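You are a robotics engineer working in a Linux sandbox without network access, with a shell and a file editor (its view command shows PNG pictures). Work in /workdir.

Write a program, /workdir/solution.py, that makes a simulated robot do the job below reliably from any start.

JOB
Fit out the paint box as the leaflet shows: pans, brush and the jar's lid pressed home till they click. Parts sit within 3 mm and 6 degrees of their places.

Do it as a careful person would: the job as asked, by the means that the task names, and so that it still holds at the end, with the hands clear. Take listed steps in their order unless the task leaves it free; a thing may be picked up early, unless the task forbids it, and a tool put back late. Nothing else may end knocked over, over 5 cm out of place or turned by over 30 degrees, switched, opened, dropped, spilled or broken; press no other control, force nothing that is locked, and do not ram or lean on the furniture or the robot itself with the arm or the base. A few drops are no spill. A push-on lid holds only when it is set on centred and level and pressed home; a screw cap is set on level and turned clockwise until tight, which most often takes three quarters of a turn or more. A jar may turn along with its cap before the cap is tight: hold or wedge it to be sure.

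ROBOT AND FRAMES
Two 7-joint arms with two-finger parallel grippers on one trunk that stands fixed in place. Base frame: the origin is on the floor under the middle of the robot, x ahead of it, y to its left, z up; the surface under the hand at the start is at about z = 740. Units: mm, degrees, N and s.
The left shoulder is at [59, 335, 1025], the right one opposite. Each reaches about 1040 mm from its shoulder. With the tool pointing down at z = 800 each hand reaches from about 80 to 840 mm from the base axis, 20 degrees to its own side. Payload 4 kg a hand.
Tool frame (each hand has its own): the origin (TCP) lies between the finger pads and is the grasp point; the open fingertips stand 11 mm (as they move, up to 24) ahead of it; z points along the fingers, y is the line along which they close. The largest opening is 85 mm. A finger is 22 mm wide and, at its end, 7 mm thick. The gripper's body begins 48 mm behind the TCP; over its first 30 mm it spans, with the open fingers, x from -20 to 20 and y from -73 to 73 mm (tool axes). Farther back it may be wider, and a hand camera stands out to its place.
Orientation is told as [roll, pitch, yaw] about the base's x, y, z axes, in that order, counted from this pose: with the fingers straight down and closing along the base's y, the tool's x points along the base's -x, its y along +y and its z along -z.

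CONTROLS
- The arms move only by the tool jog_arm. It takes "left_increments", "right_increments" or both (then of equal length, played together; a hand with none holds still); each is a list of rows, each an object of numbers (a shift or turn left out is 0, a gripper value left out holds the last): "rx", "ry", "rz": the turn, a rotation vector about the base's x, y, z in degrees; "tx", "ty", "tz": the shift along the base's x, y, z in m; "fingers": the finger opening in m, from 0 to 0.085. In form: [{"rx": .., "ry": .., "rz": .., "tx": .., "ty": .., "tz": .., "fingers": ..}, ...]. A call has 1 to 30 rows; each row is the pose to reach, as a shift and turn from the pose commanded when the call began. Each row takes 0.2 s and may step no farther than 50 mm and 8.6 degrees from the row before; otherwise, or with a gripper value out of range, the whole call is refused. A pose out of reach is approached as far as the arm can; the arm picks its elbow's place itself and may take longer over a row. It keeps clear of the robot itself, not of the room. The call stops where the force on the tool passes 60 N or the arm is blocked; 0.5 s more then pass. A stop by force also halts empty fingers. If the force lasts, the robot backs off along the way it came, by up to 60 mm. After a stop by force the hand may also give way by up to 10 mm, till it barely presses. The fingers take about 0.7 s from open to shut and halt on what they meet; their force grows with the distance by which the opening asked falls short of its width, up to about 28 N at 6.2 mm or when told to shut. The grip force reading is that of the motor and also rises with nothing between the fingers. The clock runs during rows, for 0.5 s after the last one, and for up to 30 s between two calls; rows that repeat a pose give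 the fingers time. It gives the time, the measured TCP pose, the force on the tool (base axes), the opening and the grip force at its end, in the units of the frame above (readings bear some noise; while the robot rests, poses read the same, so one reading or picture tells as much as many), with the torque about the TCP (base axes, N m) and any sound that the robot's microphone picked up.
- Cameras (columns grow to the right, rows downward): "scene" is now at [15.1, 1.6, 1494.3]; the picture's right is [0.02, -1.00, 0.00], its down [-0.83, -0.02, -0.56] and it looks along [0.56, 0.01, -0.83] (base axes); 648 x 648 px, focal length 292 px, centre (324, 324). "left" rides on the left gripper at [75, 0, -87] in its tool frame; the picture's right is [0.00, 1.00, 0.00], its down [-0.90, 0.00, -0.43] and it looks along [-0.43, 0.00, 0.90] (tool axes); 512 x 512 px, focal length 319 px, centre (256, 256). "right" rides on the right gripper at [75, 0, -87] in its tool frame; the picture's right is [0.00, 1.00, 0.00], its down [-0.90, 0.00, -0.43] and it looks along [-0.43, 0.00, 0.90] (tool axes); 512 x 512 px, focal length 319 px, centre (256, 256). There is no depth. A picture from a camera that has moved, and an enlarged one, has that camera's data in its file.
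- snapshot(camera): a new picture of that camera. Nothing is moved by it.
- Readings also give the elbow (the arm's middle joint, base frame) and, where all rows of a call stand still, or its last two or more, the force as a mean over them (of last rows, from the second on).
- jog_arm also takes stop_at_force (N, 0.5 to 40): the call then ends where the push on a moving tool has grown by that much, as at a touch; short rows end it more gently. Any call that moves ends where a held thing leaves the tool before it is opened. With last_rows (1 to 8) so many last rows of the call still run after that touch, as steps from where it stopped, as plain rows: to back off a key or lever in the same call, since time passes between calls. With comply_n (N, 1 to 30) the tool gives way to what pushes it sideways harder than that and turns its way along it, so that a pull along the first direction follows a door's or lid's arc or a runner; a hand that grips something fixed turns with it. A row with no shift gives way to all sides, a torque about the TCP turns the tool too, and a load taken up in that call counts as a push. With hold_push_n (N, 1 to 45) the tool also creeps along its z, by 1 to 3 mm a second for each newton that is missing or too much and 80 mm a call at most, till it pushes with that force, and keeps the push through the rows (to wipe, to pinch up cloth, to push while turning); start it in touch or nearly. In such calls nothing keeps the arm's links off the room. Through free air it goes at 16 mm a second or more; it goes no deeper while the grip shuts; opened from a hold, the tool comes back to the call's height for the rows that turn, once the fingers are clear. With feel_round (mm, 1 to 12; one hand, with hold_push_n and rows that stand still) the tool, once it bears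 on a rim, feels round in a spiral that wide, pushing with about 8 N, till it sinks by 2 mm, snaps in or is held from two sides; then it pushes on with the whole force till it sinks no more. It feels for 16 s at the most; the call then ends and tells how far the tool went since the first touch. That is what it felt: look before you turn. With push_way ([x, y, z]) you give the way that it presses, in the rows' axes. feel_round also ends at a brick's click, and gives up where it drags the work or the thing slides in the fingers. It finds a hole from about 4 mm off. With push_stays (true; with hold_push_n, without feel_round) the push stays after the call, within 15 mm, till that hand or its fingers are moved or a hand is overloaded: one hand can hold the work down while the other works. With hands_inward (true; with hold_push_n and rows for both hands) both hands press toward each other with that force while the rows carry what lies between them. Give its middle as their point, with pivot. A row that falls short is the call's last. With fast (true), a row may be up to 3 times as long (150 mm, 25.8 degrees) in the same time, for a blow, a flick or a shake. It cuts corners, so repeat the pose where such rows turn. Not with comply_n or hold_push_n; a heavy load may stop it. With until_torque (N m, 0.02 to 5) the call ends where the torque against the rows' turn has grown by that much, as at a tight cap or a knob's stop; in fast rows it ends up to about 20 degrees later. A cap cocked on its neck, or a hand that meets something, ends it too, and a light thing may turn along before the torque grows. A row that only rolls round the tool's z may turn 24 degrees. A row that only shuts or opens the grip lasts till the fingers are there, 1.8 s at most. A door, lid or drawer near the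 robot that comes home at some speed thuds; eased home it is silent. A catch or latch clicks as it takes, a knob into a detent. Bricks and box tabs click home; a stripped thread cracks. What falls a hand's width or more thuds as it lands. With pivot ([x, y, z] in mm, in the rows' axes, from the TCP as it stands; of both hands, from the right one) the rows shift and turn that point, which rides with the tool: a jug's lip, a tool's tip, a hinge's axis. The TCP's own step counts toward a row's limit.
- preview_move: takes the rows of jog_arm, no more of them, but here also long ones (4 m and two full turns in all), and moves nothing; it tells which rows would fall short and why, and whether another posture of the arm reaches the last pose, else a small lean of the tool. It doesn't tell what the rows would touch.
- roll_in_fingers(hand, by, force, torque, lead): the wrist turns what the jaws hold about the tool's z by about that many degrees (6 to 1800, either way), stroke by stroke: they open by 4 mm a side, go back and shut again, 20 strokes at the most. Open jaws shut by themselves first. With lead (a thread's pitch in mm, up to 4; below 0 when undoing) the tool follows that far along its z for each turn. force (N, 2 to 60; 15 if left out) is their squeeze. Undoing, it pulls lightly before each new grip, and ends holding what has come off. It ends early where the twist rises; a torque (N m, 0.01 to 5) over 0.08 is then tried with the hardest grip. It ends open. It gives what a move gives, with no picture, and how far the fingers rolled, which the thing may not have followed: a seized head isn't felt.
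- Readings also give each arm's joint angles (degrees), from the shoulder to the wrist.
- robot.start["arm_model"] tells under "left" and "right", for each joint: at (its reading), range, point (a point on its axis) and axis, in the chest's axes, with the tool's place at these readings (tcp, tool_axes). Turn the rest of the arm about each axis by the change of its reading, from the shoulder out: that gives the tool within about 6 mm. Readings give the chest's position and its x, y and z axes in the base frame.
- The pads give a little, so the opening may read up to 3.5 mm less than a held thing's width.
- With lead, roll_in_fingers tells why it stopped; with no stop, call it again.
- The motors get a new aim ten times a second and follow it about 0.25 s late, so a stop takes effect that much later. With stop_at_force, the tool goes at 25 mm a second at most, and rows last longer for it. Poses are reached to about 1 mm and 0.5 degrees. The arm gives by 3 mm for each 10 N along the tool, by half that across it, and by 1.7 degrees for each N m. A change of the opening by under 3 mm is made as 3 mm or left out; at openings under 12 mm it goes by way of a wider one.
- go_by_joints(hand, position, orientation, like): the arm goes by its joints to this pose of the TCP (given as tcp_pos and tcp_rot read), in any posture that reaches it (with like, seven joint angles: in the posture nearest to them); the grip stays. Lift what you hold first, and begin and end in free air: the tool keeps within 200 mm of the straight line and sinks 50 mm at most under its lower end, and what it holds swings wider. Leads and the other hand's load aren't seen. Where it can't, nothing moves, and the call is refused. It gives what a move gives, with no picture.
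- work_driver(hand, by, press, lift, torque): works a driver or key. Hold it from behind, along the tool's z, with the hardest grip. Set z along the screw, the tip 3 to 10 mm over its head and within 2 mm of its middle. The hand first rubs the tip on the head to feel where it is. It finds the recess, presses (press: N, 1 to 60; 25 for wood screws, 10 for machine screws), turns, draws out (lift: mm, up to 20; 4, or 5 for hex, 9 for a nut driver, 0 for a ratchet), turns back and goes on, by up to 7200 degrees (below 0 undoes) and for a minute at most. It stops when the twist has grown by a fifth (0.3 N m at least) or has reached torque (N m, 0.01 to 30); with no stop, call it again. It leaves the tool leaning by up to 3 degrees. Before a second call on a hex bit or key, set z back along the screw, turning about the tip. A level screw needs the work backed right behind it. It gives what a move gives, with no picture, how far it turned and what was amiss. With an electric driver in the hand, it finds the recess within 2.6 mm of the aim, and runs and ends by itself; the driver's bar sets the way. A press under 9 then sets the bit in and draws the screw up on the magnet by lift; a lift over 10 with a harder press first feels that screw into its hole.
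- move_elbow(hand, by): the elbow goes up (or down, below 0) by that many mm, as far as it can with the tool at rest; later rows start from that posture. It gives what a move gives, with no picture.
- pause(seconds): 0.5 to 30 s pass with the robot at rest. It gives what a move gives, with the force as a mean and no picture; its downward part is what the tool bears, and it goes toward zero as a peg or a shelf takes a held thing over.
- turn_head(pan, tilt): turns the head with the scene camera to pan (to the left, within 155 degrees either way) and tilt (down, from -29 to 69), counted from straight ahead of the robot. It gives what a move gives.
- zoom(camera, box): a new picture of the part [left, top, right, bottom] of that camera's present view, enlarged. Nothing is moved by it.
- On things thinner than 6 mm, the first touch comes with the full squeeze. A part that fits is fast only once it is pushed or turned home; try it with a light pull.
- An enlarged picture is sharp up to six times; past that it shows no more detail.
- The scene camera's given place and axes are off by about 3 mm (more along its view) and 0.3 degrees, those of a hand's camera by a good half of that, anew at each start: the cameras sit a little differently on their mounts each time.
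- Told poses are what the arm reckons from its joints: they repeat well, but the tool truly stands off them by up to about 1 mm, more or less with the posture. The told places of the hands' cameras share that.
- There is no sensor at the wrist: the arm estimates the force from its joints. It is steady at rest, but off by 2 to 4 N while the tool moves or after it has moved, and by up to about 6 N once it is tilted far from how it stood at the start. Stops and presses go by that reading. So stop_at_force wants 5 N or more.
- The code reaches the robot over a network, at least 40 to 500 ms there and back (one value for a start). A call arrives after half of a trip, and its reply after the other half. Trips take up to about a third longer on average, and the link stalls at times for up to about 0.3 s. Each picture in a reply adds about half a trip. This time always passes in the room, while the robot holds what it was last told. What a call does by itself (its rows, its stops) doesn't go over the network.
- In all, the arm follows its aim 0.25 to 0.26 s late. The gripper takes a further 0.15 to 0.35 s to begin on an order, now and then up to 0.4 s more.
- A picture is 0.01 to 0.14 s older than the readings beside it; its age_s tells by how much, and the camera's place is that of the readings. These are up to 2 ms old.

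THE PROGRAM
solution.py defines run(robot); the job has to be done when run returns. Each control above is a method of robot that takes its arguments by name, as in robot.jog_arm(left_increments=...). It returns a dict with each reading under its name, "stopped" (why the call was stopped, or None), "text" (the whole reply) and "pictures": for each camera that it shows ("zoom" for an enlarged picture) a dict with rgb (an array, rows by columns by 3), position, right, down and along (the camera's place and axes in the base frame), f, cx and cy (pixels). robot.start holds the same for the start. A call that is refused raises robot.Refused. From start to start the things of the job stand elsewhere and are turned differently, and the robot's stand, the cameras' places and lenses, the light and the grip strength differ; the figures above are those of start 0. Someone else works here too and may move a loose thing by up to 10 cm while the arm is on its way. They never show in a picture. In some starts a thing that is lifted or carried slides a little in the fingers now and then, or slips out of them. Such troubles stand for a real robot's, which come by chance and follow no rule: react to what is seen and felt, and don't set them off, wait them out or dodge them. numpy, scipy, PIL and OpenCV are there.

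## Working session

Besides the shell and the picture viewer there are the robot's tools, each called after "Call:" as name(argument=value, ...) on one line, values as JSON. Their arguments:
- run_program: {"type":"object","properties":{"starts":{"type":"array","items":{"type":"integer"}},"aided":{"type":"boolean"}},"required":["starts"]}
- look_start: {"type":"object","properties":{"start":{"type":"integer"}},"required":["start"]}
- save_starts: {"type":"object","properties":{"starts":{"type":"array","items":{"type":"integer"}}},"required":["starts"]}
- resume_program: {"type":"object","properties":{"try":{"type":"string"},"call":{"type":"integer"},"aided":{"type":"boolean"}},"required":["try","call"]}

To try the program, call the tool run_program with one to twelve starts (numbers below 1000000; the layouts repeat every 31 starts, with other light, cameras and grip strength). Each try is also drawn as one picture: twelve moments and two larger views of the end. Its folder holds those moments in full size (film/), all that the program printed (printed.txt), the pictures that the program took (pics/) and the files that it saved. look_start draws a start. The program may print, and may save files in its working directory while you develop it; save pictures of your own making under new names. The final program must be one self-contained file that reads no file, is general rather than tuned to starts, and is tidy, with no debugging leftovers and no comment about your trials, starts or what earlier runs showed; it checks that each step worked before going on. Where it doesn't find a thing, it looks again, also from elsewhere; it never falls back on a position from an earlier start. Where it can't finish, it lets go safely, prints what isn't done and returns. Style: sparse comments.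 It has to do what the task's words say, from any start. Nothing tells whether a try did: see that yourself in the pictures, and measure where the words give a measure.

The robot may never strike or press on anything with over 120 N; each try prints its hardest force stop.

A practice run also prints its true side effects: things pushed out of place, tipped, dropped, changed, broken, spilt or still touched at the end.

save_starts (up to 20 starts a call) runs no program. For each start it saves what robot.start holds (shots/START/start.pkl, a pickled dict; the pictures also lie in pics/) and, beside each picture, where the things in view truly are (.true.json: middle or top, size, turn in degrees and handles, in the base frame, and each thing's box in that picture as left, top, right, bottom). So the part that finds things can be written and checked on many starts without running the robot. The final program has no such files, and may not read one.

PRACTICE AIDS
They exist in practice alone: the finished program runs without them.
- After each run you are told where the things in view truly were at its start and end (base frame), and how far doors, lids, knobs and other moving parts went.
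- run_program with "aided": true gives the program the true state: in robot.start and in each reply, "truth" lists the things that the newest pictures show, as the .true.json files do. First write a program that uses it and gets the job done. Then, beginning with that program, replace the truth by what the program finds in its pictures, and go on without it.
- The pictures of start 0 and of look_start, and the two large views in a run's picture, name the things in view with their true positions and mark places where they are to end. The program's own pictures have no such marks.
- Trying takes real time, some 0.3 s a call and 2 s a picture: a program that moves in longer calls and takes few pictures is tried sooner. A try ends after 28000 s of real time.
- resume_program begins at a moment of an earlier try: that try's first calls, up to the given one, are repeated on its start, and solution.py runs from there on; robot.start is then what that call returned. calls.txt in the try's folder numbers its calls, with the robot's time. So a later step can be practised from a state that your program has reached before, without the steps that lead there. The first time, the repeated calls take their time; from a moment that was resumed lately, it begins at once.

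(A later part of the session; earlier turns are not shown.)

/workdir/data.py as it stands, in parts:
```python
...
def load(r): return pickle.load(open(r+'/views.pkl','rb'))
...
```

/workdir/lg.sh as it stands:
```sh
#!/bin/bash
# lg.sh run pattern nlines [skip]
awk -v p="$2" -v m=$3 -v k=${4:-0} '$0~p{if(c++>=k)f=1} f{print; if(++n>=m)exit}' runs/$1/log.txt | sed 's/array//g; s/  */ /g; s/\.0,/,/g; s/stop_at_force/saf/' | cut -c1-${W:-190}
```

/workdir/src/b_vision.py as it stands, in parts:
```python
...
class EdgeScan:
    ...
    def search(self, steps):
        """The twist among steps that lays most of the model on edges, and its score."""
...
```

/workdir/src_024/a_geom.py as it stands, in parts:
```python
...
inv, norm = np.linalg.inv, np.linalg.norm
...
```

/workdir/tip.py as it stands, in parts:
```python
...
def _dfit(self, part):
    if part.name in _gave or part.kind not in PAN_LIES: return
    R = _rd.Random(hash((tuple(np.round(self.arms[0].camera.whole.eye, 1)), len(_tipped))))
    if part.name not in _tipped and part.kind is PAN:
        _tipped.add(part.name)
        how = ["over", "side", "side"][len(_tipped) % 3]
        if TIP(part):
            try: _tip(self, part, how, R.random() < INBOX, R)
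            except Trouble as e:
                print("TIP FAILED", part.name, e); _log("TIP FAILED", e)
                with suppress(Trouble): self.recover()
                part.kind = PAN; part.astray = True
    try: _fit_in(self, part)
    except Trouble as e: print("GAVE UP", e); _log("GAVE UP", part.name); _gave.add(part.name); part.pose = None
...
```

Call:
run_program(starts=[2,14,7], aided=true)

```text
start 2: the program ran to its end; ended at 1211 s after 519 calls; force stops 0; side effects: none; picture: runs/025_start2/film.png
truly, at the start (base frame, mm): mixing dish middle [760.0, -370.0, 754.0], turned -87.0 degrees; water jar middle [636.0, -255.0, 765.0], turned -84.0 degrees; paint pan middle [654.0, 164.0, 753.0], turned 178.0 degrees; paint pan middle [718.0, 161.0, 753.0], turned -96.0 degrees; paint pan middle [489.0, 385.0, 747.0], turned 179.0 degrees; paint pan middle [718.0, 285.0, 753.0], turned -90.0 degrees; paint pan middle [624.0, 395.0, 747.0], turned 46.0 degrees; paint pan middle [470.0, 218.0, 753.0], turned 73.0 degrees; paint pan middle [738.0, 221.0, 753.0], turned 134.0 degrees; paint pan middle [481.0, 329.0, 753.0], turned 81.0 degrees; jar lid middle [674.0, -346.0, 752.0], turned 120.0 degrees; travel brush middle [537.0, -300.0, 758.0], turned -90.0 degrees; paint parts board middle [623.0, -40.0, 749.0], turned -90.0 degrees; paint box middle [643.0, -40.0, 753.0], turned -90.0 degrees; teal stitched napkin middle [586.0, 552.0, 741.0], its own corners [[718.0, 430.0, 741.0], [709.0, 674.0, 742.0], [463.0, 668.0, 741.0], [471.0, 424.0, 743.0]], 100% lying open
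truly, at the end (base frame, mm): mixing dish middle [760.0, -370.0, 754.0], turned -87.0 degrees; water jar middle [636.0, -255.0, 765.0], turned -84.0 degrees; paint pan middle [685.0, 75.0, 757.0], turned -90.0 degrees; paint pan middle [685.0, 43.0, 758.0], turned -90.0 degrees; paint pan middle [685.0, 9.0, 758.0], turned 90.0 degrees; paint pan middle [686.0, -23.0, 758.0], turned 90.0 degrees; paint pan middle [686.0, -57.0, 758.0], turned -90.0 degrees; paint pan middle [686.0, -89.0, 758.0], turned 90.0 degrees; paint pan middle [686.0, -122.0, 758.0], turned 90.0 degrees; paint pan middle [686.0, -156.0, 758.0], turned 90.0 degrees; jar lid middle [674.0, -346.0, 752.0], turned 120.0 degrees; travel brush middle [537.0, -300.0, 758.0], turned -90.0 degrees; teal stitched napkin middle [586.0, 552.0, 741.0], its own corners [[718.0, 430.0, 741.0], [709.0, 674.0, 742.0], [463.0, 668.0, 741.0], [471.0, 424.0, 743.0]], 100% lying open
TIP FAILED pan 2 pan 2 isn't between the fingers as it should be
pan 5: no steady grip on pan 5 is found
pan 6: pan 6 isn't where it was
TIP FAILED pan 8 pan 8 isn't between the fingers as it should be
The paint box is fitted out.
calls 519 t 1210.6

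start 14: the program ran to its end; ended at 1547 s after 683 calls; force stops 0; side effects: none; picture: runs/025_start14/film.png
truly, at the start (base frame, mm): mixing dish middle [730.0, -367.0, 754.0], turned 129.0 degrees; water jar middle [628.0, -255.0, 765.0], turned -80.0 degrees; paint pan middle [646.0, 156.0, 753.0], turned -80.0 degrees; paint pan middle [756.0, 71.0, 753.0], turned 32.0 degrees; paint pan middle [465.0, 150.0, 753.0], turned -54.0 degrees; paint pan middle [741.0, 354.0, 751.0], turned 63.0 degrees; paint pan middle [560.0, 234.0, 753.0], turned 118.0 degrees; paint pan middle [657.0, 247.0, 753.0], turned -57.0 degrees; paint pan middle [776.0, 266.0, 753.0], turned -88.0 degrees; paint pan middle [638.0, 354.0, 751.0], turned -176.0 degrees; jar lid middle [592.0, -361.0, 752.0], turned -162.0 degrees; travel brush middle [537.0, -300.0, 758.0], turned -90.0 degrees; paint parts board middle [623.0, -40.0, 749.0], turned -90.0 degrees; paint box middle [643.0, -40.0, 753.0], turned -90.0 degrees
truly, at the end (base frame, mm): mixing dish middle [730.0, -367.0, 754.0], turned 129.0 degrees; water jar middle [628.0, -255.0, 765.0], turned -80.0 degrees; paint pan middle [685.0, 77.0, 757.0], turned -90.0 degrees; paint pan middle [685.0, 43.0, 758.0], turned -90.0 degrees; paint pan middle [685.0, 11.0, 758.0], turned -89.0 degrees; paint pan middle [685.0, -22.0, 758.0], turned 90.0 degrees; paint pan middle [685.0, -56.0, 758.0], turned 90.0 degrees; paint pan middle [685.0, -88.0, 758.0], turned -90.0 degrees; paint pan middle [685.0, -122.0, 758.0], turned 90.0 degrees; paint pan middle [685.0, -154.0, 758.0], turned 90.0 degrees; jar lid middle [592.0, -361.0, 752.0], turned -162.0 degrees; travel brush middle [538.0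, -300.0, 758.0], turned -90.0 degrees; teal stitched napkin middle [586.0, 552.0, 741.0], its own corners [[718.0, 431.0, 741.0], [709.0, 675.0, 742.0], [462.0, 668.0, 741.0], [471.0, 424.0, 743.0]], 100% lying open
TIP FAILED pan 2 pan 2 isn't between the fingers as it should be
The paint box is fitted out.
calls 683 t 1546.4

start 7: the program ran to its end; ended at 1071 s after 525 calls; force stops 0; side effects: none; picture: runs/025_start7/film.png
truly, at the start (base frame, mm): mixing dish middle [775.0, -270.0, 754.0], turned -110.0 degrees; water jar middle [702.0, -140.0, 765.0], turned 125.0 degrees; paint pan middle [710.0, 254.0, 753.0], turned 163.0 degrees; paint pan middle [806.0, 156.0, 753.0], turned -78.0 degrees; paint pan middle [515.0, 346.0, 753.0], turned -49.0 degrees; paint pan middle [769.0, 362.0, 753.0], turned -143.0 degrees; paint pan middle [714.0, 452.0, 751.0], turned -22.0 degrees; paint pan middle [656.0, 450.0, 751.0], turned -101.0 degrees; paint pan middle [838.0, 384.0, 752.0], turned -143.0 degrees; paint pan middle [544.0, 199.0, 753.0], turned 116.0 degrees; jar lid middle [632.0, -293.0, 752.0], turned 140.0 degrees; travel brush middle [587.0, -200.0, 758.0], turned -90.0 degrees; paint parts board middle [673.0, 60.0, 749.0], turned -90.0 degrees; paint box middle [693.0, 60.0, 753.0], turned -90.0 degrees; teal stitched napkin middle [636.0, 652.0, 741.0], its own corners [[768.0, 530.0, 741.0], [759.0, 774.0, 742.0], [513.0, 768.0, 741.0], [521.0, 524.0, 743.0]], 100% lying open
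truly, at the end (base frame, mm): mixing dish middle [775.0, -270.0, 754.0], turned -110.0 degrees; water jar middle [702.0, -140.0, 765.0], turned 125.0 degrees; paint pan middle [734.0, 176.0, 757.0], turned -90.0 degrees; paint pan middle [735.0, 142.0, 758.0], turned 91.0 degrees; paint pan middle [735.0, 109.0, 758.0], turned -90.0 degrees; paint pan middle [735.0, 77.0, 758.0], turned 90.0 degrees; paint pan middle [735.0, 44.0, 758.0], turned -90.0 degrees; paint pan middle [735.0, 11.0, 758.0], turned -90.0 degrees; paint pan middle [735.0, -22.0, 757.0], turned 90.0 degrees; paint pan middle [735.0, -55.0, 758.0], turned 90.0 degrees; jar lid middle [632.0, -293.0, 752.0], turned 140.0 degrees; travel brush middle [588.0, -200.0, 758.0], turned -89.0 degrees; teal stitched napkin middle [636.0, 652.0, 741.0], its own corners [[768.0, 530.0, 741.0], [759.0, 774.0, 742.0], [513.0, 768.0, 741.0], [521.0, 524.0, 743.0]], 100% lying open
TIP FAILED pan 1 the part slipped out of the fingers
TIP FAILED pan 4 the part slipped out of the fingers
pan 6: the part slipped out of the fingers
The paint box is fitted out.
calls 525 t 1070.7
```

```bash
cd /workdir && export OMP_NUM_THREADS=1; python3 - <<'E'
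import pickle
for r in ('019_start1','019_start3','025_start2'):
    R=pickle.load(open(f'runs/{r}/rec.pkl','rb'));last=None
    print(r)
    for n,name,a,res,T in R:
        if not T: continue
        bx=[t for t in T if t['name']=='paint box']
        s=[(int(t['centre'][1]),t['centre'][2]) for t in T if t['name']=='paint pan' and 756<t['centre'][2]<759.5 and t['tilt']<3]
        k=''.join(str(int(z)%10) for y,z in sorted(s,reverse=True))
        if k!=last and len(k)>2: print(n,k,end='; ')
        last=k
    print()
E
grep -h "check pan\|heard" runs/025_start2/log.txt | cut -c1-200 | grep -v "^  #" ; grep -c "click\|snap'" runs/025_start2/log.txt
```

```text
019_start1
  check pan 1 [0.02 0.48 0.09 0.33 0.24 0.1 ] True 3.3s
  check pan 2 [-0.29  1.    0.75  0.29  0.21 -0.14] True 2.6s
  check pan 3 [-0.87  0.36  0.81  0.32  0.18  0.19] True 3.3s
  check pan 4 [ 0.2  -0.28  1.16 -0.08  0.2  -0.33] True 2.9s
  check pan 5 [ 0.25 -0.69  1.28  1.31  0.21  0.18] True 3.1s
  check pan 6 [ 0.11 -0.19  1.19  1.17 -0.    0.12] True 3.0s
  check pan 7 [ 0.12 -0.29  0.7  -0.05  0.13 -0.27] True 2.7s
  check pan 8 [ 0.28 -0.7   0.92 -0.22  0.3  -0.21] True 2.6s
1Traceback (most recent call last):
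  File "<stdin>", line 5, in <module>
ValueError: not enough values to unpack (expected 5, got 4)
```

```bash
cd /workdir && for r in 025_start2 025_start14 025_start7; do echo == $r; grep -E "^(DROP|take|stand_up|set_down|insert|drag|press|survey|TIP|GAVE)|!!|  check" runs/$r/log.txt | grep -v "find_part !!\|find_outline !!" | sed -E 's/ \[.*//; s/^ +//' | tr '\n' ';' | sed 's/check pan \([0-9]\)/OK\1\n/g'; done
```

```text
== 025_start2
fit_box !! the box doesn't show;fit_box !! the box doesn't show;fit_box !! the box doesn't show;fit_box !! the box doesn't show;fit_box !! the box doesn't show;survey;take;set_down;take;stand_up;take;DROP pan 1 side box;take;insert;OK1
;take;set_down;take;take !! pan 2 isn't between the fingers as it should be;TIP FAILED pan 2 isn't between the fingers as it should be;take;insert;OK2
;take;set_down;take;stand_up;take;DROP pan 3 over board;take;stand_up;take;insert;OK3
;take;stand_up;take;DROP pan 4 side board;take;set_down;take;stand_up;take;insert;OK4
;take;set_down;take;stand_up;take;DROP pan 5 side board;approach !! no steady grip on pan 5 is found;take;stand_up;take;insert;OK5
;take;stand_up;take;DROP pan 6 over board;approach !! pan 6 isn't where it was;take;stand_up;take;insert;OK6
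;take;set_down;take;stand_up;take;DROP pan 7 side board;take;insert;OK7
;take;stand_up;take;take !! pan 8 isn't between the fingers as it should be;TIP FAILED pan 8 isn't between the fingers as it should be;take;set_down;take;stand_up;take;insert;OK8
;== 025_start14
fit_box !! the box doesn't show;fit_box !! the box doesn't show;fit_box !! the box doesn't show;fit_box !! the box doesn't show;fit_box !! the box doesn't show;survey;take;set_down;take;stand_up;take;DROP pan 1 side board;take;set_down;take;stand_up;take;insert;OK1
;take;set_down;take;stand_up;take;take !! pan 2 isn't between the fingers as it should be;TIP FAILED pan 2 isn't between the fingers as it should be;take;set_down;take;stand_up;take;insert;OK2
;take;set_down;take;stand_up;take;DROP pan 3 over box;take;set_down;take;stand_up;take;insert;OK3
;take;set_down;take;stand_up;take;DROP pan 4 side board;take;set_down;take;stand_up;take;insert;OK4
;take;stand_up;take;DROP pan 5 side board;take;set_down;take;stand_up;take;insert;OK5
;take;set_down;take;stand_up;take;DROP pan 6 over box;take;set_down;take;stand_up;take;insert;OK6
;press;OK6
;press;OK6
;press;OK6
;take;insert;OK6
;take;set_down;take;stand_up;take;DROP pan 7 side board;take;stand_up;take;insert;OK7
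;take;set_down;take;stand_up;take;DROP pan 8 side board;take;set_down;take;stand_up;take;insert;OK8
;== 025_start7
fit_box !! the box doesn't show;fit_box !! the box doesn't show;fit_box !! the box doesn't show;fit_box !! the box doesn't show;fit_box !! the box doesn't show;survey;take;set_down;set_down !! the part slipped out of the fingers;TIP FAILED the part slipped out of the fingers;take;set_down;take;stand_up;take;insert;OK1
;take;set_down;take;stand_up;take;DROP pan 2 side box;take;set_down;take;stand_up;take;insert;OK2
;take;stand_up;take;DROP pan 3 over board;take;set_down;take;stand_up;take;insert;OK3
;take;set_down;set_down !! the part slipped out of the fingers;TIP FAILED the part slipped out of the fingers;take;insert;OK4
;take;set_down;take;stand_up;take;DROP pan 5 side box;take;insert;OK5
;take;set_down;take;stand_up;take;DROP pan 6 over board;take;set_down;set_down !! the part slipped out of the fingers;take;set_down;take;stand_up;take;insert;OK6
;take;set_down;take;stand_up;take;DROP pan 7 side board;take;insert;OK7
;take;stand_up;take;DROP pan 8 side board;take;stand_up;take;insert;OK8
;
```

```bash
cd /workdir && W=230 ./lg.sh 025_start2 "^insert" 18 0; echo; W=230 ./lg.sh 025_start2 "^insert" 18 3; echo; grep -h "  check pan" runs/023_start10[67]/log.txt
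```

```text
insert ['left', 'pan 1']
 #63 t182 l n13 [683.8, 75.2, 802.4] [0.3, -0.1, 89.8] F [-2.2, 0.4, -0.3] op 44.8 
 #64 snapshot {'camera': 'left'} 
 fit_box (([643.52, -40.52, 745.86, -0.02, 0. , 0.17]), 0.72) 0.3s
 #65 zoom {'camera': 'left', 'box': [160, 212, 345, 397]} 
 fit_held pan 1 slip [-0.28 -0.38 0.43 -0.13 -1.19 -0.01] q0.95 truth [684, 76, 781.0] y-90.0 t1 err [ 0.11 -0.73 -0.13] 0.1s
 #66 t184 l n1 [685.4, 74.1, 787.9] [-0.4, -0.1, 90.6] F [-0.2, 0.7, 0.8] op 44.8 
 #67 t187 l n13 {'saf': 7} [685.9, 74.7, 779.9] [0.2, 0.4, 90.1] F [-1.6, 0.2, 1.1] op 44.8 the force on the tool ch 
 #68 t190 l n18 {'saf': 22} [685.5, 74.9, 778.6] [0.2, 0.5, 90.1] F [-2, -0.1, 1.2] op 44.8 the force on the tool ch ['heard: snap']
 #69 t191 l n1 [685.7, 75, 777.9] [0.2, 0.5, 90.1] F [-0.6, -0.1, 1.6] op 52.8 
 #70 t193 l n3 [685.8, 75.4, 822.7] [0.2, 0.5, 90.1] F [-1.5, 1.5, 1.4] op 52.8 
 #71 snapshot {'camera': 'left'} 
 fit_box (([643.71, -40.51, 745.96, -0.01, 0. , 0.16]), 0.74) 0.2s
 #72 zoom {'camera': 'left', 'box': [177, 179, 332, 334]} 
 fit_closely pan 1 [685.5 74.89 764.04 0.32 0.24 0.27] q0.96 truth [685, 75, 757.0] y-90.0 t0 err [ 0.47 -0.07 0.04] 0.1s
 check pan 1 [0.02 0.48 0.09 0.33 0.24 0.1 ] True 3.3s
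approach ['pan 2']
 #73 t196 l n4 [717.6, 159.6, 890.9] [-0.2, -0.2, 84.1] F [-0.4, 0.5, 0.9] op 52.8 

insert ['right', 'pan 4']
 #242 t511 r n9 [686.4, -24.9, 803.5] [0.3, 0.5, -89.6] F [-0.5, 1.6, -0.6] op 44.8 
 #243 snapshot {'camera': 'right'} 
 fit_box (([643.41, -39.54, 745.89, -0.02, -0.02, 0.13]), 0.69) 0.2s
 #244 zoom {'camera': 'right', 'box': [159, 210, 341, 392]} 
 fit_held pan 4 slip [ 0.62 -0.17 -0.04 0.26 -0.61 -0.17] q0.95 truth [686, -25, 781.0] y90.0 t1 err [ 0.45 0.05 -0.36] 0.1s
 #245 t513 r n1 [684.5, -23.7, 788.3] [-0.2, -0.1, -89.7] F [-0.1, 0.9, -0.9] op 44.8 
 #246 t515 r n12 {'saf': 7} [685.6, -23.7, 781.0] [-0.2, 0, -90.2] F [-1.3, 0.6, 0.1] op 44.8 the force on the tool ch 
 #247 t516 r n1 [685.6, -23.7, 781.0] [-0.2, 0, -90.2] F [-1, 0.8, -0.6] op 52.8 
 #248 t518 r n3 [684.9, -23.9, 824.0] [-0.2, -0.1, -90.2] F [-0.5, -0.1, -0.1] op 52.8 
 #249 snapshot {'camera': 'right'} 
 fit_box (([643.43, -39.75, 746.29, -0.01, -0. , 0.12]), 0.69) 0.3s
 #250 zoom {'camera': 'right', 'box': [176, 178, 329, 331]} 
 fit_closely pan 4 [685.7 -23.53 765.44 -0.09 0.2 -0.21] q0.99 truth [685, -23, 758.0] y90.0 t0 err [ 0.68 -0.54 0.44] 0.1s
 check pan 4 [ 0.2 -0.28 1.16 -0.08 0.2 -0.33] True 2.9s
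approach ['pan 5']
 #251 t523 r n16 [419.9, -499.9, 952.0] [0.4, 0.3, -90.0] F [1.4, 0.6, -0.4] op 84.8 
 #252 t527 l n20 [622.9, 393.8, 889.6] [-0.1, 0.1, -133.3] F [-1.1, 0, 0.6] op 84.8 

  check pan 1 [-0.44  0.04 -0.53 -0.36  0.14 -0.08] True 3.0s
  check pan 2 [-0.63 -0.5  -0.39  1.26  0.2  -0.11] True 3.3s
  check pan 3 [-0.7  -0.43 -0.64  0.08 -0.29 -0.  ] True 2.9s
  check pan 4 [-0.02 -0.2  -0.26  1.16  0.   -0.23] True 3.2s
  check pan 5 [-0.16 -0.32 -0.18  0.07  0.04 -0.1 ] True 3.7s
  check pan 6 [-0.15 -0.33 -0.24  0.29 -0.   -0.03] True 3.7s
  check pan 7 [-0.37 -0.9  -0.47  0.22 -0.02 -0.06] True 3.3s
  check pan 8 [-0.59 -0.82 -0.45  0.16 -0.28 -0.02] True 3.3s
  check pan 1 [-0.2   0.57  0.18  0.15  0.61  0.37] True 2.8s
  check pan 2 [ 0.04 -0.39  0.1   3.57 -0.52  0.17] True 3.0s
  check pan 3 [ 0.01  0.55 -0.26  0.23  0.43  0.31] True 3.8s
  check pan 4 [-0.07  0.34 -0.06  0.24  0.04  0.02] True 3.5s
  check pan 5 [ 0.1   0.11 -0.21 -1.71  0.82  0.16] True 3.6s
  check pan 6 [-0.04 -0.27 -0.68  0.98  0.56  0.18] True 4.3s
  check pan 7 [ 0.11 -0.05 -0.28 -4.2   1.98  0.04] True 3.3s
  check pan 8 [ 0.05 -0.82 -0.06 -0.07 -0.29  0.03] True 3.2s
```

```bash
cd /workdir && sed -i 's/^        _tipped.add(part.name)$/        _tipped.add(part.name); self.link.latched = False/' tip.py && W=200 ./lg.sh 025_start2 "^DROP pan 5" 52 | grep -v "fit_closely.*None"; echo ....; W=200 ./lg.sh 025_start2 "^DROP pan 6" 30
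```

```text
DROP pan 5 side board [545.37 260.46 776.23 -0.01 -0.01 -44.58]
 #282 t620 l n1 [545.3, 260.3, 786.1] [-0.1, 0, 45.4] F [0.4, 0.1, 0.6] op 58.9 
 #283 t622 l n3 [545.8, 260, 832.0] [-0.2, 0, 45.4] F [-0.5, 0.3, 1.1] op 58.9 
approach ['pan 5']
 #284 t623 l n3 [563, 284.7, 905.3] [-0.2, 0.1, 45.4] F [-0.4, 0.7, -0.2] op 58.9 
 #285 snapshot {'camera': 'left'} 
 find_part !! pan 5 isn't seen
 find_part pan 5 T28 [554.02 269.39 768.64 -1.15 0.35 -45.38] s0.42 0.5s
 #286 zoom {'camera': 'left', 'box': [196, 135, 303, 242]} 
 fit_closely pan 5 T28 [552.7 268.33 773.67 -0.03 -0.02 -45.32] q1.00 truth [552, 269, 760.0] y-136.0 t90 err [ 0.7 -0.68 -0.33] 0.1s
 find_part pan 6 [470.62 217.21 758.8 0.32 0.15 163.32] s0.52 0.2s
 find_part pan 8 [481.18 326.42 759.57 0.22 -0.09 171.9 ] s0.32 0.2s
 plan left lean 0 tcp [-0. 18.42 -2.58] w45 op61 yaw 45 spot None 0.0s
 #287 t627 l n7 [589.1, 303.4, 803.6] [-0.2, 45.1, 44.3] F [1.4, 1.6, -0.4] op 62.1 
 #288 zoom {'camera': 'left', 'box': [176, 168, 334, 326]} 
 fit_closely pan 5 T28 [549.46 266.57 767.49 -1.09 0.61 -45.46] q0.81 truth [552, 269, 760.0] y-136.0 t90 err [-2.78 -2.62 -6.51] 3.6s
 plan left lean 0.0 tcp [ 0. 0. 12.7] w14 op30 yaw 135 spot [ 514.65 -0.29 -134.87] 0.6s
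 #289 t636 l n20 [550.1, 267.7, 825.0] [1.5, -0.4, 134.7] F [-0.2, 1.7, 1.7] op 30.1 
 #290 zoom {'camera': 'left', 'box': [181, 179, 326, 324]} 
 fit_closely pan 5 T28 [553.1 267.58 774.49 1.01 2.47 -45.35] q0.97 truth [552, 269, 760.0] y-136.0 t90 err [ 0.65 -0.97 0.5 ] 0.1s
 plan left lean 0 tcp [ 0.12 18.42 -2.57] w45 op61 yaw 45 spot None 0.0s
 #291 t641 l n20 [588.6, 302.8, 803.4] [-0.1, 44.9, 44.7] F [1.4, 1.8, 0.2] op 60.8 
 #292 zoom {'camera': 'left', 'box': [175, 167, 334, 326]} 
 fit_closely pan 5 T28 [549.47 266.47 767.63 -0.98 0.29 -45.32] q0.76 truth [552, 269, 760.0] y-136.0 t90 err [-2.68 -2.72 -6.36] 3.4s
 plan left lean 0.0 tcp [ 0. 0. 12.7] w14 op30 yaw 135 spot [ 514.65 -0.29 -134.87] 0.5s
 #293 t649 l n20 [550.1, 267, 825.2] [1.3, 0.3, 134.9] F [-0.5, 2.1, 0.9] op 30.1 
 #294 zoom {'camera': 'left', 'box': [181, 181, 326, 326]} 
 fit_closely pan 5 T28 [552.95 267.52 774.25 0.9 2.27 -45.34] q0.97 truth [552, 269, 760.0] y-136.0 t90 err [ 0.53 -1.08 0.26] 0.1s
 plan left lean 0 tcp [ 0.11 18.42 -2.57] w45 op61 yaw 45 spot None 0.0s
 approach !! no steady grip on pan 5 is found
recover []
 #295 t651 l n2 [550.4, 268.3, 870.3] [1.2, 0.4, 134.8] F [-0.1, 1.6, 1.5] op 30.1 
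approach ['pan 5']
 #296 t653 l n7 [553.2, 267.2, 904.7] [-0.2, -0.1, 89.7] F [-2.2, 1.4, -0.2] op 30.1 
 #297 snapshot {'camera': 'left'} 
 find_part !! pan 5 isn't seen
 find_part pan 5 T28 [552.24 268.75 773.14 -0.46 -0.05 -45.3 ] s0.47 0.5s
 #298 zoom {'camera': 'left', 'box': [198, 155, 313, 270]} 
 fit_closely pan 5 T28 [552.27 268.53 773.29 -0.16 -0.02 -45.34] q1.00 truth [552, 269, 760.0] y-136.0 t90 err [ 0.26 -0.5 -0.71] 0.1s
 find_part pan 6 [470.11 217.57 759.43 0.31 -0.04 163.28] s0.58 0.2s
 find_part pan 8 [480.42 326.81 759.18 0.09 0.27 -7.8 ] s0.31 0.2s
 plan left lean 0 tcp [-0. 18.42 -2.54] w45 op61 yaw 45 spot None 0.0s
 #299 t658 l n13 [587.5, 303.4, 802.3] [0.1, 44.9, 45.0] F [1.3, 1.2, 0.0] op 60.8 
 #300 zoom {'camera': 'left', 'box': [174, 169, 333, 328]} 
 fit_closely pan 5 T28 [552. 267.4 773.39 0.53 0.26 -45.62] q0.78 truth [552, 269, 760.0] y-136.0 t90 err [-0.01 -1.46 -0.61] 3.5s
 plan left lean 0 tcp [ 0.02 18.4 -2.7 ] w45 op61 yaw 44 spot None 0.0s
take ['pan 5', '']
 #301 t663 l n1 [582.8, 297.1, 796.1] [-0.1, 44.9, 44.0] F [2.4, 1.7, -0.2] op 60.8 
 #302 t665 l n9 {'saf': 10} [565, 281.2, 770.0] [0.3, 45.2, 44.6] F [2.6, 2.2, 1.2] op 60.8 
 #303 t667 l n1 [565.2, 281.1, 770.3] [0.2, 45.2, 44.6] F [2.8, 1.8, 1.0] op 44.8 
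stand_up ['left', 'pan 5']
 #304 t671 l n19 [544.1, 259.4, 785.9] [0.2, -44.9, 44.6] F [-1.7, -0.5, 1.5] op 44.8 
....
DROP pan 6 over board [ 556.63 220.51 761.92 0.03 -0.02 -179.36]
 #351 t763 l n1 [556.1, 220.5, 777.0] [-0.3, 0.4, 90.8] F [-0.9, 1, 1.5] op 59.2 
 #352 t765 l n3 [556.3, 221.3, 821.1] [-0.3, 0.4, 90.8] F [-1.7, 1.9, 0.1] op 59.2 
approach ['pan 6']
 #353 t768 l n10 [419.2, 499.6, 950.3] [-0.1, 0.1, 90.1] F [-0.6, 1.2, 0.9] op 85.1 
 #354 t773 r n21 [521.9, 209.4, 890.5] [5.3, 5.8, -88.8] F [-0.2, 0.4, 0.4] op 84.8 
 #355 snapshot {'camera': 'right'} 
 find_part !! pan 6 isn't seen
 find_part pan 6 T28 [580.95 83.93 778.99 -0.02 0.13 -76.36] s0.27 0.6s
 #356 zoom {'camera': 'right', 'box': [255, 326, 357, 428]} 
 fit_closely pan 6 T28 [582.85 90.53 783.65 -9.28 -2.87 -92.62] q0.47 truth [685, 75, 757.0] y-90.0 t0 err [-103.18 13.69 12.81] 2.9s
 find_part pan 6 T14 [589.98 76.79 764.99 -0.1 -0.07 102.33] s0.44 0.6s
 #357 zoom {'camera': 'right', 'box': [261, 325, 363, 427]} 
 fit_closely pan 6 T14 [583.31 75.08 773.78 -1.37 2.31 89.46] q0.74 truth [685, 75, 757.0] y-90.0 t0 err [-101.77 -0.2 9.78] 3.1s
 plan left lean 0.0 tcp [ 0. 0. 15.09] w45 op61 yaw 179 spot [514.65 -0.29 45.13] 0.5s
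 #358 t786 r n21 [419.5, -499.9, 950.1] [0, 0.3, -90.1] F [-0.2, 1.1, 0.7] op 84.8 
 #359 t791 l n14 [583.4, 78.5, 834.5] [2.5, -0.7, 179.3] F [-0.8, 1, 1.6] op 61.1 
 #360 zoom {'camera': 'left', 'box': [179, 178, 332, 331]} 
 fit_closely pan 6 T14 [594.98 74.2 772.76 18.46 19.03 88.65] q0.52 truth [685, 75, 757.0] y-90.0 t0 err [-92.86 -0.84 9.36] 3.3s
 find_part !! pan 6 isn't seen
 find_part !! pan 6 isn't seen
 find_part !! pan 6 isn't seen
 fit_closely pan 6 T28 [593.21 61.32 781.26 -6.39 -2.34 91.22] q0.50 truth [685, 75, 757.0] y-90.0 t0 err [-90.43 -14.29 10.34] 3.5s
 fit_closely pan 6 T28 [600.68 68.38 794.76 4.88 -2.84 87.46] q0.51 truth [685, 75, 757.0] y-90.0 t0 err [-84.62 -5.41 23.81] 3.8s
 fit_closely pan 6 T28 None q0.00 4.0s
 fit_closely pan 6 T28 None q0.00 3.8s
 fit_closely pan 6 T28 [598.13 89.27 769.53 -17.43 14.3 2.4 ] q0.17 truth [685, 75, 757.0] y-90.0 t0 err [-90.18 10.05 -0.4 ] 3.4s
 fit_closely pan 6 T28 [598.35 89.92 769.68 -28.76 14.8 4.16] q0.13 truth [685, 75, 757.0] y-90.0 t0 err [-89.83 8.13 0.85] 3.1s
 fit_closely pan 6 T28 [603.87 99.17 780.96 15.64 -18.77 177.53] q0.12 truth [685, 75, 757.0] y-90.0 t0 err [-83.53 27.09 10.48] 3.0s
 find_outline !! pan 6 isn't seen
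```

```bash
cd /workdir && grep -B12 -A1 "take !! pan" runs/025_start2/log.txt | sed 's/array//g; s/  */ /g; s/\.0,/,/g; s/stop_at_force/saf/' | cut -c1-190; echo ....; W=200 ./lg.sh 025_start14 "^insert .*pan 6" 62 | grep -v "snapshot\|zoom\|fit_box"
```

```text
 #84 t213 l n11 {'saf': 6} [515.7, -1.4, 774.5] [0.1, 0.2, 135.2] F [-0.5, 1.1, 2.2] op 44.8 the force on the tool ch 
 #85 t215 l n1 [515.7, -1.5, 774.5] [0.1, 0.2, 135.2] F [-0.1, 1, 1.2] op 54.7 
 #86 t216 l n3 [515.2, -0.3, 819.0] [0.1, 0.2, 135.2] F [0, 0.9, 0.8] op 54.7 
 plan right lean 0 tcp [ 0.02 11.41 11.43] w45 op61 yaw -45 spot None 0.0s
 #87 t220 l n16 [420.1, 499.8, 951.0] [-0.3, 0.2, 90.2] F [-0.1, 0.7, 0.4] op 84.8 
 #88 t224 r n15 [546.4, -31.5, 802.1] [-0.1, 44.9, -44.7] F [1.7, 1.8, -1.8] op 60.8 
take ['pan 2', '']
 #89 t225 r n1 [540.1, -27, 794.8] [-0.1, 45, -44.8] F [2.4, 0.9, -0.8] op 60.8 
 #90 t227 r n9 {'saf': 10} [522.9, -7.9, 770.1] [-0.1, 45, -44.8] F [1.7, 0.9, -1.7] op 60.8 
 #91 t228 r n1 [524.5, -9.8, 771.1] [0.3, 45.2, -44.9] F [2, 1.4, -1.0] op 60.8 
 #92 t230 r n1 [524.4, -9.8, 770.7] [0.3, 45.1, -44.9] F [2.2, 1.3, -1.2] op 0.0 
 #93 t231 r n1 [524.4, -9.9, 770.9] [0.3, 45.1, -44.9] F [2.3, 1.3, -1.2] op 61.1 
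 take !! pan 2 isn't between the fingers as it should be
TIP FAILED pan 2 isn't between the fingers as it should be
--
 fit_closely pan 8 T14 [476.84 329.36 787.45 -12.93 -1.54 -28.77] q0.31 truth [479, 325, 760.0] y104.0 t90 err [-2.37 2.82 20.63] 1.2s
 fit_closely pan 8 T14 [477.95 279.89 761.35 -12.05 15.6 86.63] q0.37 truth [479, 325, 760.0] y104.0 t90 err [ -1.37 -47.23 -5.31] 2.9s
 fit_closely pan 8 T14 [470.47 277.18 783.09 -9.59 11.98 87.46] q0.79 truth [479, 325, 760.0] y104.0 t90 err [ -8.75 -49.48 16.29] 4.0s
 find_outline pan 8 T14 [470.47 277.18 783.09 -9.59 11.98 87.46] 21.1s
 fit_closely pan 8 T14 [471.2 280.87 781.93 -9.8 11.11 88.69] q0.70 truth [479, 325, 760.0] y104.0 t90 err [ -7.91 -45.74 15.12] 2.0s
 #468 t1120 l n22 [473.4, 292.2, 836.9] [5.7, 1.4, 166.5] F [0.1, 1, 0.9] op 60.8 
 #469 t1122 l n3 [471.6, 294.5, 840.6] [13.2, -0.8, 178.8] F [0.1, 1, 0.8] op 60.8 
take ['pan 8', '']
 #470 t1123 l n1 [471.8, 292.1, 831.2] [13.2, -0.9, 179.3] F [0.8, 1.4, 0.5] op 60.8 
 #471 t1125 l n9 {'saf': 10} [471.8, 284.2, 796.3] [13.5, -0.6, 179.4] F [-0.6, 1, 3.0] op 60.8 
 #472 t1127 l n1 [471.9, 284.2, 796.1] [13.8, -0.6, 179.1] F [0.5, 1.4, 1.6] op 0.0 
 #473 t1129 l n1 [471.9, 284.2, 796.0] [13.8, -0.6, 179.1] F [-0.1, 1.7, 0.4] op 60.8 
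 take !! pan 8 isn't between the fingers as it should be
TIP FAILED pan 8 isn't between the fingers as it should be
....
insert ['right', 'pan 6']
 #492 t1139 r n9 [684.6, -87.4, 804.0] [-0.1, -0.1, -89.9] F [-0.4, -0.9, 0.7] op 45.3 
 fit_held pan 6 slip [ 0.92 -0.75 -1.7 -0.4 -1.04 -0.14] q0.91 truth [684, -88, 781.0] y-90.0 t1 err [-0.35 -1.04 -1.4 ] 0.1s
 #495 t1142 r n1 [685.2, -87.9, 789.8] [0.6, 0.7, -89.8] F [0.7, -0.6, 0.5] op 45.3 
 #496 t1144 r n12 {'saf': 7} [685.2, -87.1, 783.8] [0.4, 0.9, -89.8] F [1.7, -0.9, 0.4] op 45.3 the force on the tool ch 
 #497 t1146 r n1 [685.2, -87.1, 783.7] [0.4, 0.8, -89.8] F [1.7, -0.7, -0.1] op 54.0 
 #498 t1147 r n3 [684.7, -87.7, 828.2] [0.4, 0.8, -89.8] F [0.5, 0.1, -0.2] op 54.0 
 fit_closely pan 6 [685.23 -89.32 765.98 9. 0.33 -0.01] q0.99 truth [686, -87, 760.0] y-90.0 t9 err [-0.81 -1.22 -0.93] 0.1s
 check pan 6 [ 0.4 -0.9 2.05 9. 0.34 -0.11] False 2.9s
press ['right', 'pan 6']
 fingertips_on ('right', ([684.83, -88.42, 788.41, 0. , 0. , -89.91])) 0.0s
 #501 t1150 r n1 [684.3, -88.7, 806.5] [0.1, 0.2, -89.9] F [0.9, -0.9, 0.6] op 0.0 
 #502 t1155 r n28 {'saf': 32} [685, -88.2, 792.1] [-0.2, 0.2, -89.8] F [-1.2, -0.6, 3.7] op 0.0 the force on the tool ch 
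 #503 t1156 r n3 [685.1, -88.8, 824.1] [-0.2, -0.3, -90.3] F [1.9, -0.7, -0.5] op 0.0 
 #504 t1158 r n1 [685.2, -88.5, 824.2] [-0.2, -0.3, -90.3] F [1.9, -0.2, -0.2] op 59.7 
 fit_closely pan 6 [685.09 -89.42 766.11 8.98 0.13 -0.02] q0.99 truth [686, -87, 760.0] y-90.0 t9 err [-0.92 -1.33 -0.81] 0.1s
 check pan 6 [ 0.43 -0.75 2.15 8.99 0.13 -0.11] False 3.1s
press ['right', 'pan 6']
 fingertips_on ('right', ([684.66, -88.67, 788.44, 0. , 0. , -89.91])) 0.0s
 #507 t1161 r n1 [684.3, -88.7, 806.2] [0.1, 0, -89.7] F [1.2, -0.6, 0.9] op 0.0 
 #508 t1166 r n28 {'saf': 32} [684, -89, 791.9] [0.1, 0.3, -89.7] F [-1.2, -1.3, 3.8] op 0.0 the force on the tool ch 
 #509 t1167 r n3 [685.3, -88.6, 823.8] [0.2, -0.3, -90.1] F [1, -0.7, 0.5] op 0.0 
 #510 t1169 r n1 [685.2, -88.1, 824.7] [0.2, -0.3, -90.1] F [1.2, -0.8, 0.5] op 60.0 
 fit_closely pan 6 [685.34 -89.61 766.08 8.94 0.23 -0.15] q0.99 truth [686, -87, 760.0] y-90.0 t9 err [-0.69 -1.52 -0.83] 0.2s
 check pan 6 [ 0.39 -0.87 2.14 8.94 0.23 -0.28] False 3.0s
press ['right', 'pan 6']
 fingertips_on ('right', ([684.95, -88.74, 788.42, 0. , 0. , -89.87])) 0.0s
 #513 t1172 r n1 [685, -89, 805.6] [-0.2, -0.2, -89.8] F [0.6, 0.3, 0.6] op 0.0 
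 #514 t1177 r n28 {'saf': 32} [685.7, -89.7, 791.8] [0, 0.4, -89.6] F [0.5, -1.7, 1.9] op 0.0 the force on the tool ch 
 #515 t1178 r n3 [684.2, -88.4, 824.2] [0, -0.1, -90.1] F [1, -0.5, 0.3] op 0.0 
 #516 t1180 r n1 [684.8, -88, 825.0] [0, -0.1, -90.1] F [0.9, -0.5, 1.3] op 60.3 
 fit_closely pan 6 [685.72 -89.39 766.27 8.92 0.3 -0.09] q0.99 truth [686, -87, 760.0] y-90.0 t9 err [-0.31 -1.31 -0.64] 0.1s
 check pan 6 [ 0.55 -0.76 2.28 8.92 0.29 -0.23] False 3.0s
approach ['pan 6']
 #519 t1183 r n3 [685.2, -88.9, 896.1] [0.1, -0.1, -90.2] F [1.2, -0.3, -0.8] op 60.3 
 find_part pan 6 [685.65 -90.83 759.28 0.39 -0. -0.39] s0.53 0.3s
 plan right lean 0.0 tcp [ 0. 0. 15.09] w45 op61 yaw -90 spot None 0.0s
 #521 t1185 r n3 [685.7, -90.8, 819.7] [-0.1, 0.4, -90.1] F [-0.2, -0.6, 0.9] op 60.3 
 fit_closely pan 6 [685.67 -89.2 766.05 8.9 -0.05 -0.02] q0.95 truth [686, -87, 760.0] y-90.0 t9 err [-0.33 -1.11 -0.87] 0.1s
 plan right lean 0.0 tcp [ 0. 0. 15.09] w45 op61 yaw -90 spot None 0.0s
take ['pan 6', '']
 #523 t1187 r n2 [686.1, -97.8, 815.5] [-0.2, 9, -90.4] F [0, 0.4, -0.1] op 60.3 
 #524 t1189 r n9 {'saf': 10} [685.3, -91.1, 780.3] [0.2, 8.8, -89.7] F [0.6, -1.2, 1.8] op 60.3 
 #525 t1190 r n1 [685.3, -91.8, 780.5] [0.2, 8.9, -90.2] F [0.5, -0.8, 1.2] op 60.3 
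 #526 t1192 r n1 [685.3, -91.7, 780.6] [0.2, 8.9, -90.2] F [0.3, -0.7, 1.1] op 44.7 
```

```bash
cd /workdir && python3 - <<'E'
import re,glob,numpy as np
good=[];bad=[]
for f in glob.glob('runs/025_*/log.txt'):
    for l in open(f):
        m=re.search(r'fit_closely pan \d T(\d+) \[(.*?)\] q([\d.]+) truth (\[.*?\]) y\S+ t(\d+) err \[(.*?)\]',l)
        if m:
            e=np.linalg.norm(np.array(m[6].split(),float));q=float(m[3]);c=eval(m[4]);t=int(m[5])
            ok=e<3 and ((m[1]=='28')==(t<135)) and t>45
            (good if ok else bad).append((q,m[1],t,round(e),c[2]))
print('good',sorted(good)[:30],len(good));print('bad',sorted(bad)[::-1][:30],len(bad))
E
for r in runs/021_*; do awk '/^DROP (lid|mixing)/{printf "\n%s |", $0; f=1} f&&/find_part (lid|mix)|find_outline/{printf " %s", $0; if($0!~/!!/) f=0}' $r/log.txt; done | sed 's/  */ /g' | cut -c1-200
```

```text
good [(0.78, '28', 90, 2, 760.0), (0.8, '28', 90, 1, 760.0), (0.85, '28', 90, 1, 760.0), (0.87, '28', 90, 0, 760.0), (0.88, '28', 90, 0, 760.0), (0.88, '28', 90, 1, 760.0), (0.88, '28', 90, 2, 760.0), (0.89, '28', 90, 1, 760.0), (0.9, '14', 180, 1, 753.0), (0.9, '14', 180, 1, 753.0), (0.9, '28', 90, 1, 760.0), (0.92, '14', 180, 1, 753.0), (0.92, '28', 90, 2, 760.0), (0.94, '28', 90, 1, 760.0), (0.95, '14', 161, 1, 761.0), (0.95, '14', 169, 1, 766.0), (0.95, '14', 169, 1, 766.0), (0.95, '28', 88, 1, 770.0), (0.96, '14', 180, 0, 753.0), (0.97, '14', 180, 1, 753.0), (0.97, '28', 90, 1, 760.0), (0.97, '28', 90, 1, 760.0), (0.98, '14', 180, 0, 753.0), (0.98, '14', 180, 0, 753.0), (0.98, '14', 180, 0, 753.0), (0.98, '14', 180, 0, 753.0), (0.98, '14', 180, 1, 753.0), (0.98, '28', 90, 1, 760.0), (0.98, '28', 90, 1, 760.0), (0.99, '14', 180, 1, 753.0)] 71
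bad [(0.99, '28', 88, 5, 770.0), (0.94, '14', 169, 4, 766.0), (0.87, '28', 88, 9, 770.0), (0.86, '28', 180, 34, 753.0), (0.85, '28', 90, 12, 760.0), (0.83, '28', 90, 4, 760.0), (0.81, '28', 90, 8, 760.0), (0.81, '28', 90, 3, 760.0), (0.79, '14', 90, 53, 760.0), (0.78, '28', 90, 3, 760.0), (0.77, '28', 90, 6, 760.0), (0.77, '28', 90, 5, 760.0), (0.76, '28', 90, 7, 760.0), (0.76, '28', 90, 7, 760.0), (0.75, '28', 180, 4, 753.0), (0.75, '28', 90, 5, 760.0), (0.75, '14', 90, 56, 760.0), (0.74, '28', 0, 105, 758.0), (0.74, '14', 0, 102, 757.0), (0.73, '28', 90, 11, 760.0), (0.72, '28', 90, 13, 760.0), (0.71, '28', 169, 18, 766.0), (0.71, '28', 90, 4, 760.0), (0.7, '28', 90, 12, 760.0), (0.7, '14', 90, 49, 760.0), (0.69, '28', 180, 12, 753.0), (0.69, '14', 90, 53, 760.0), (0.69, '14', 90, 51, 760.0), (0.68, '28', 180, 25, 753.0), (0.68, '28', 161, 3, 761.0)] 110

DROP mixing dish [-7.39 28.88 70.99] | find_outline mixing dish [684.09 88.15 770.57 -0.38 -0.62 0.33] 3.4s
DROP lid [-25.5 -94.29 72.8 ] | find_outline lid [667.96 -34.9 795. -1.12 -1.83 0. ] 1.3s
DROP mixing dish [-15.49 61.61 44. ] | find_outline mixing dish [628.43 19.04 768.79 -2.14 -0.16 0.22] 3.9s
DROP lid [-25.5 -94.3 72.8] | find_part lid [ 618.01 -136.14 757.84 0.04 -0.02 45. ] s0.21 0.6s
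DROP mixing dish [ 1.46 -67.43 52. ] | find_outline mixing dish [ 643.31 -112.1 777.68 0.24 -5.66 -0.54] 4.0s
DROP lid [-25.5 -94.3 72.8] | find_outline lid [ 618.4 -134.82 795.64 0.08 -0.52 0. ] 1.5s
DROP mixing dish [-14.7 26.81 44.4 ] | find_outline mixing dish [627.49 89.06 770.76 -0.89 0.61 176.02] 3.2s
DROP lid [ -25.15 -113.04 69.81] | find_outline lid [614.71 -52.32 768.21 9.22 1.82 0. ] 6.1s
DROP mixing dish [ 35.19 -43.59 115.94] | find_outline mixing dish [ 673.53 -128.12 779.57 -1.04 -0.45 148.36] 3.8s
DROP lid [ -25.49 -109.06 70.81] | find_outline lid [ 619.19 -240.65 768.8 19.67 -0.15 -0.02] 2.7s
DROP mixing dish [ 7.99 -67.57 70.98] | find_outline mixing dish [ 649.76 -215.45 779.15 -6.24 -0.89 176.54] 3.3s
DROP lid [ -24.42 -134.3 67.49] | find_outline lid [ 616.08 -316.57 759.6 -4.27 5.26 0.36] 3.5s
```

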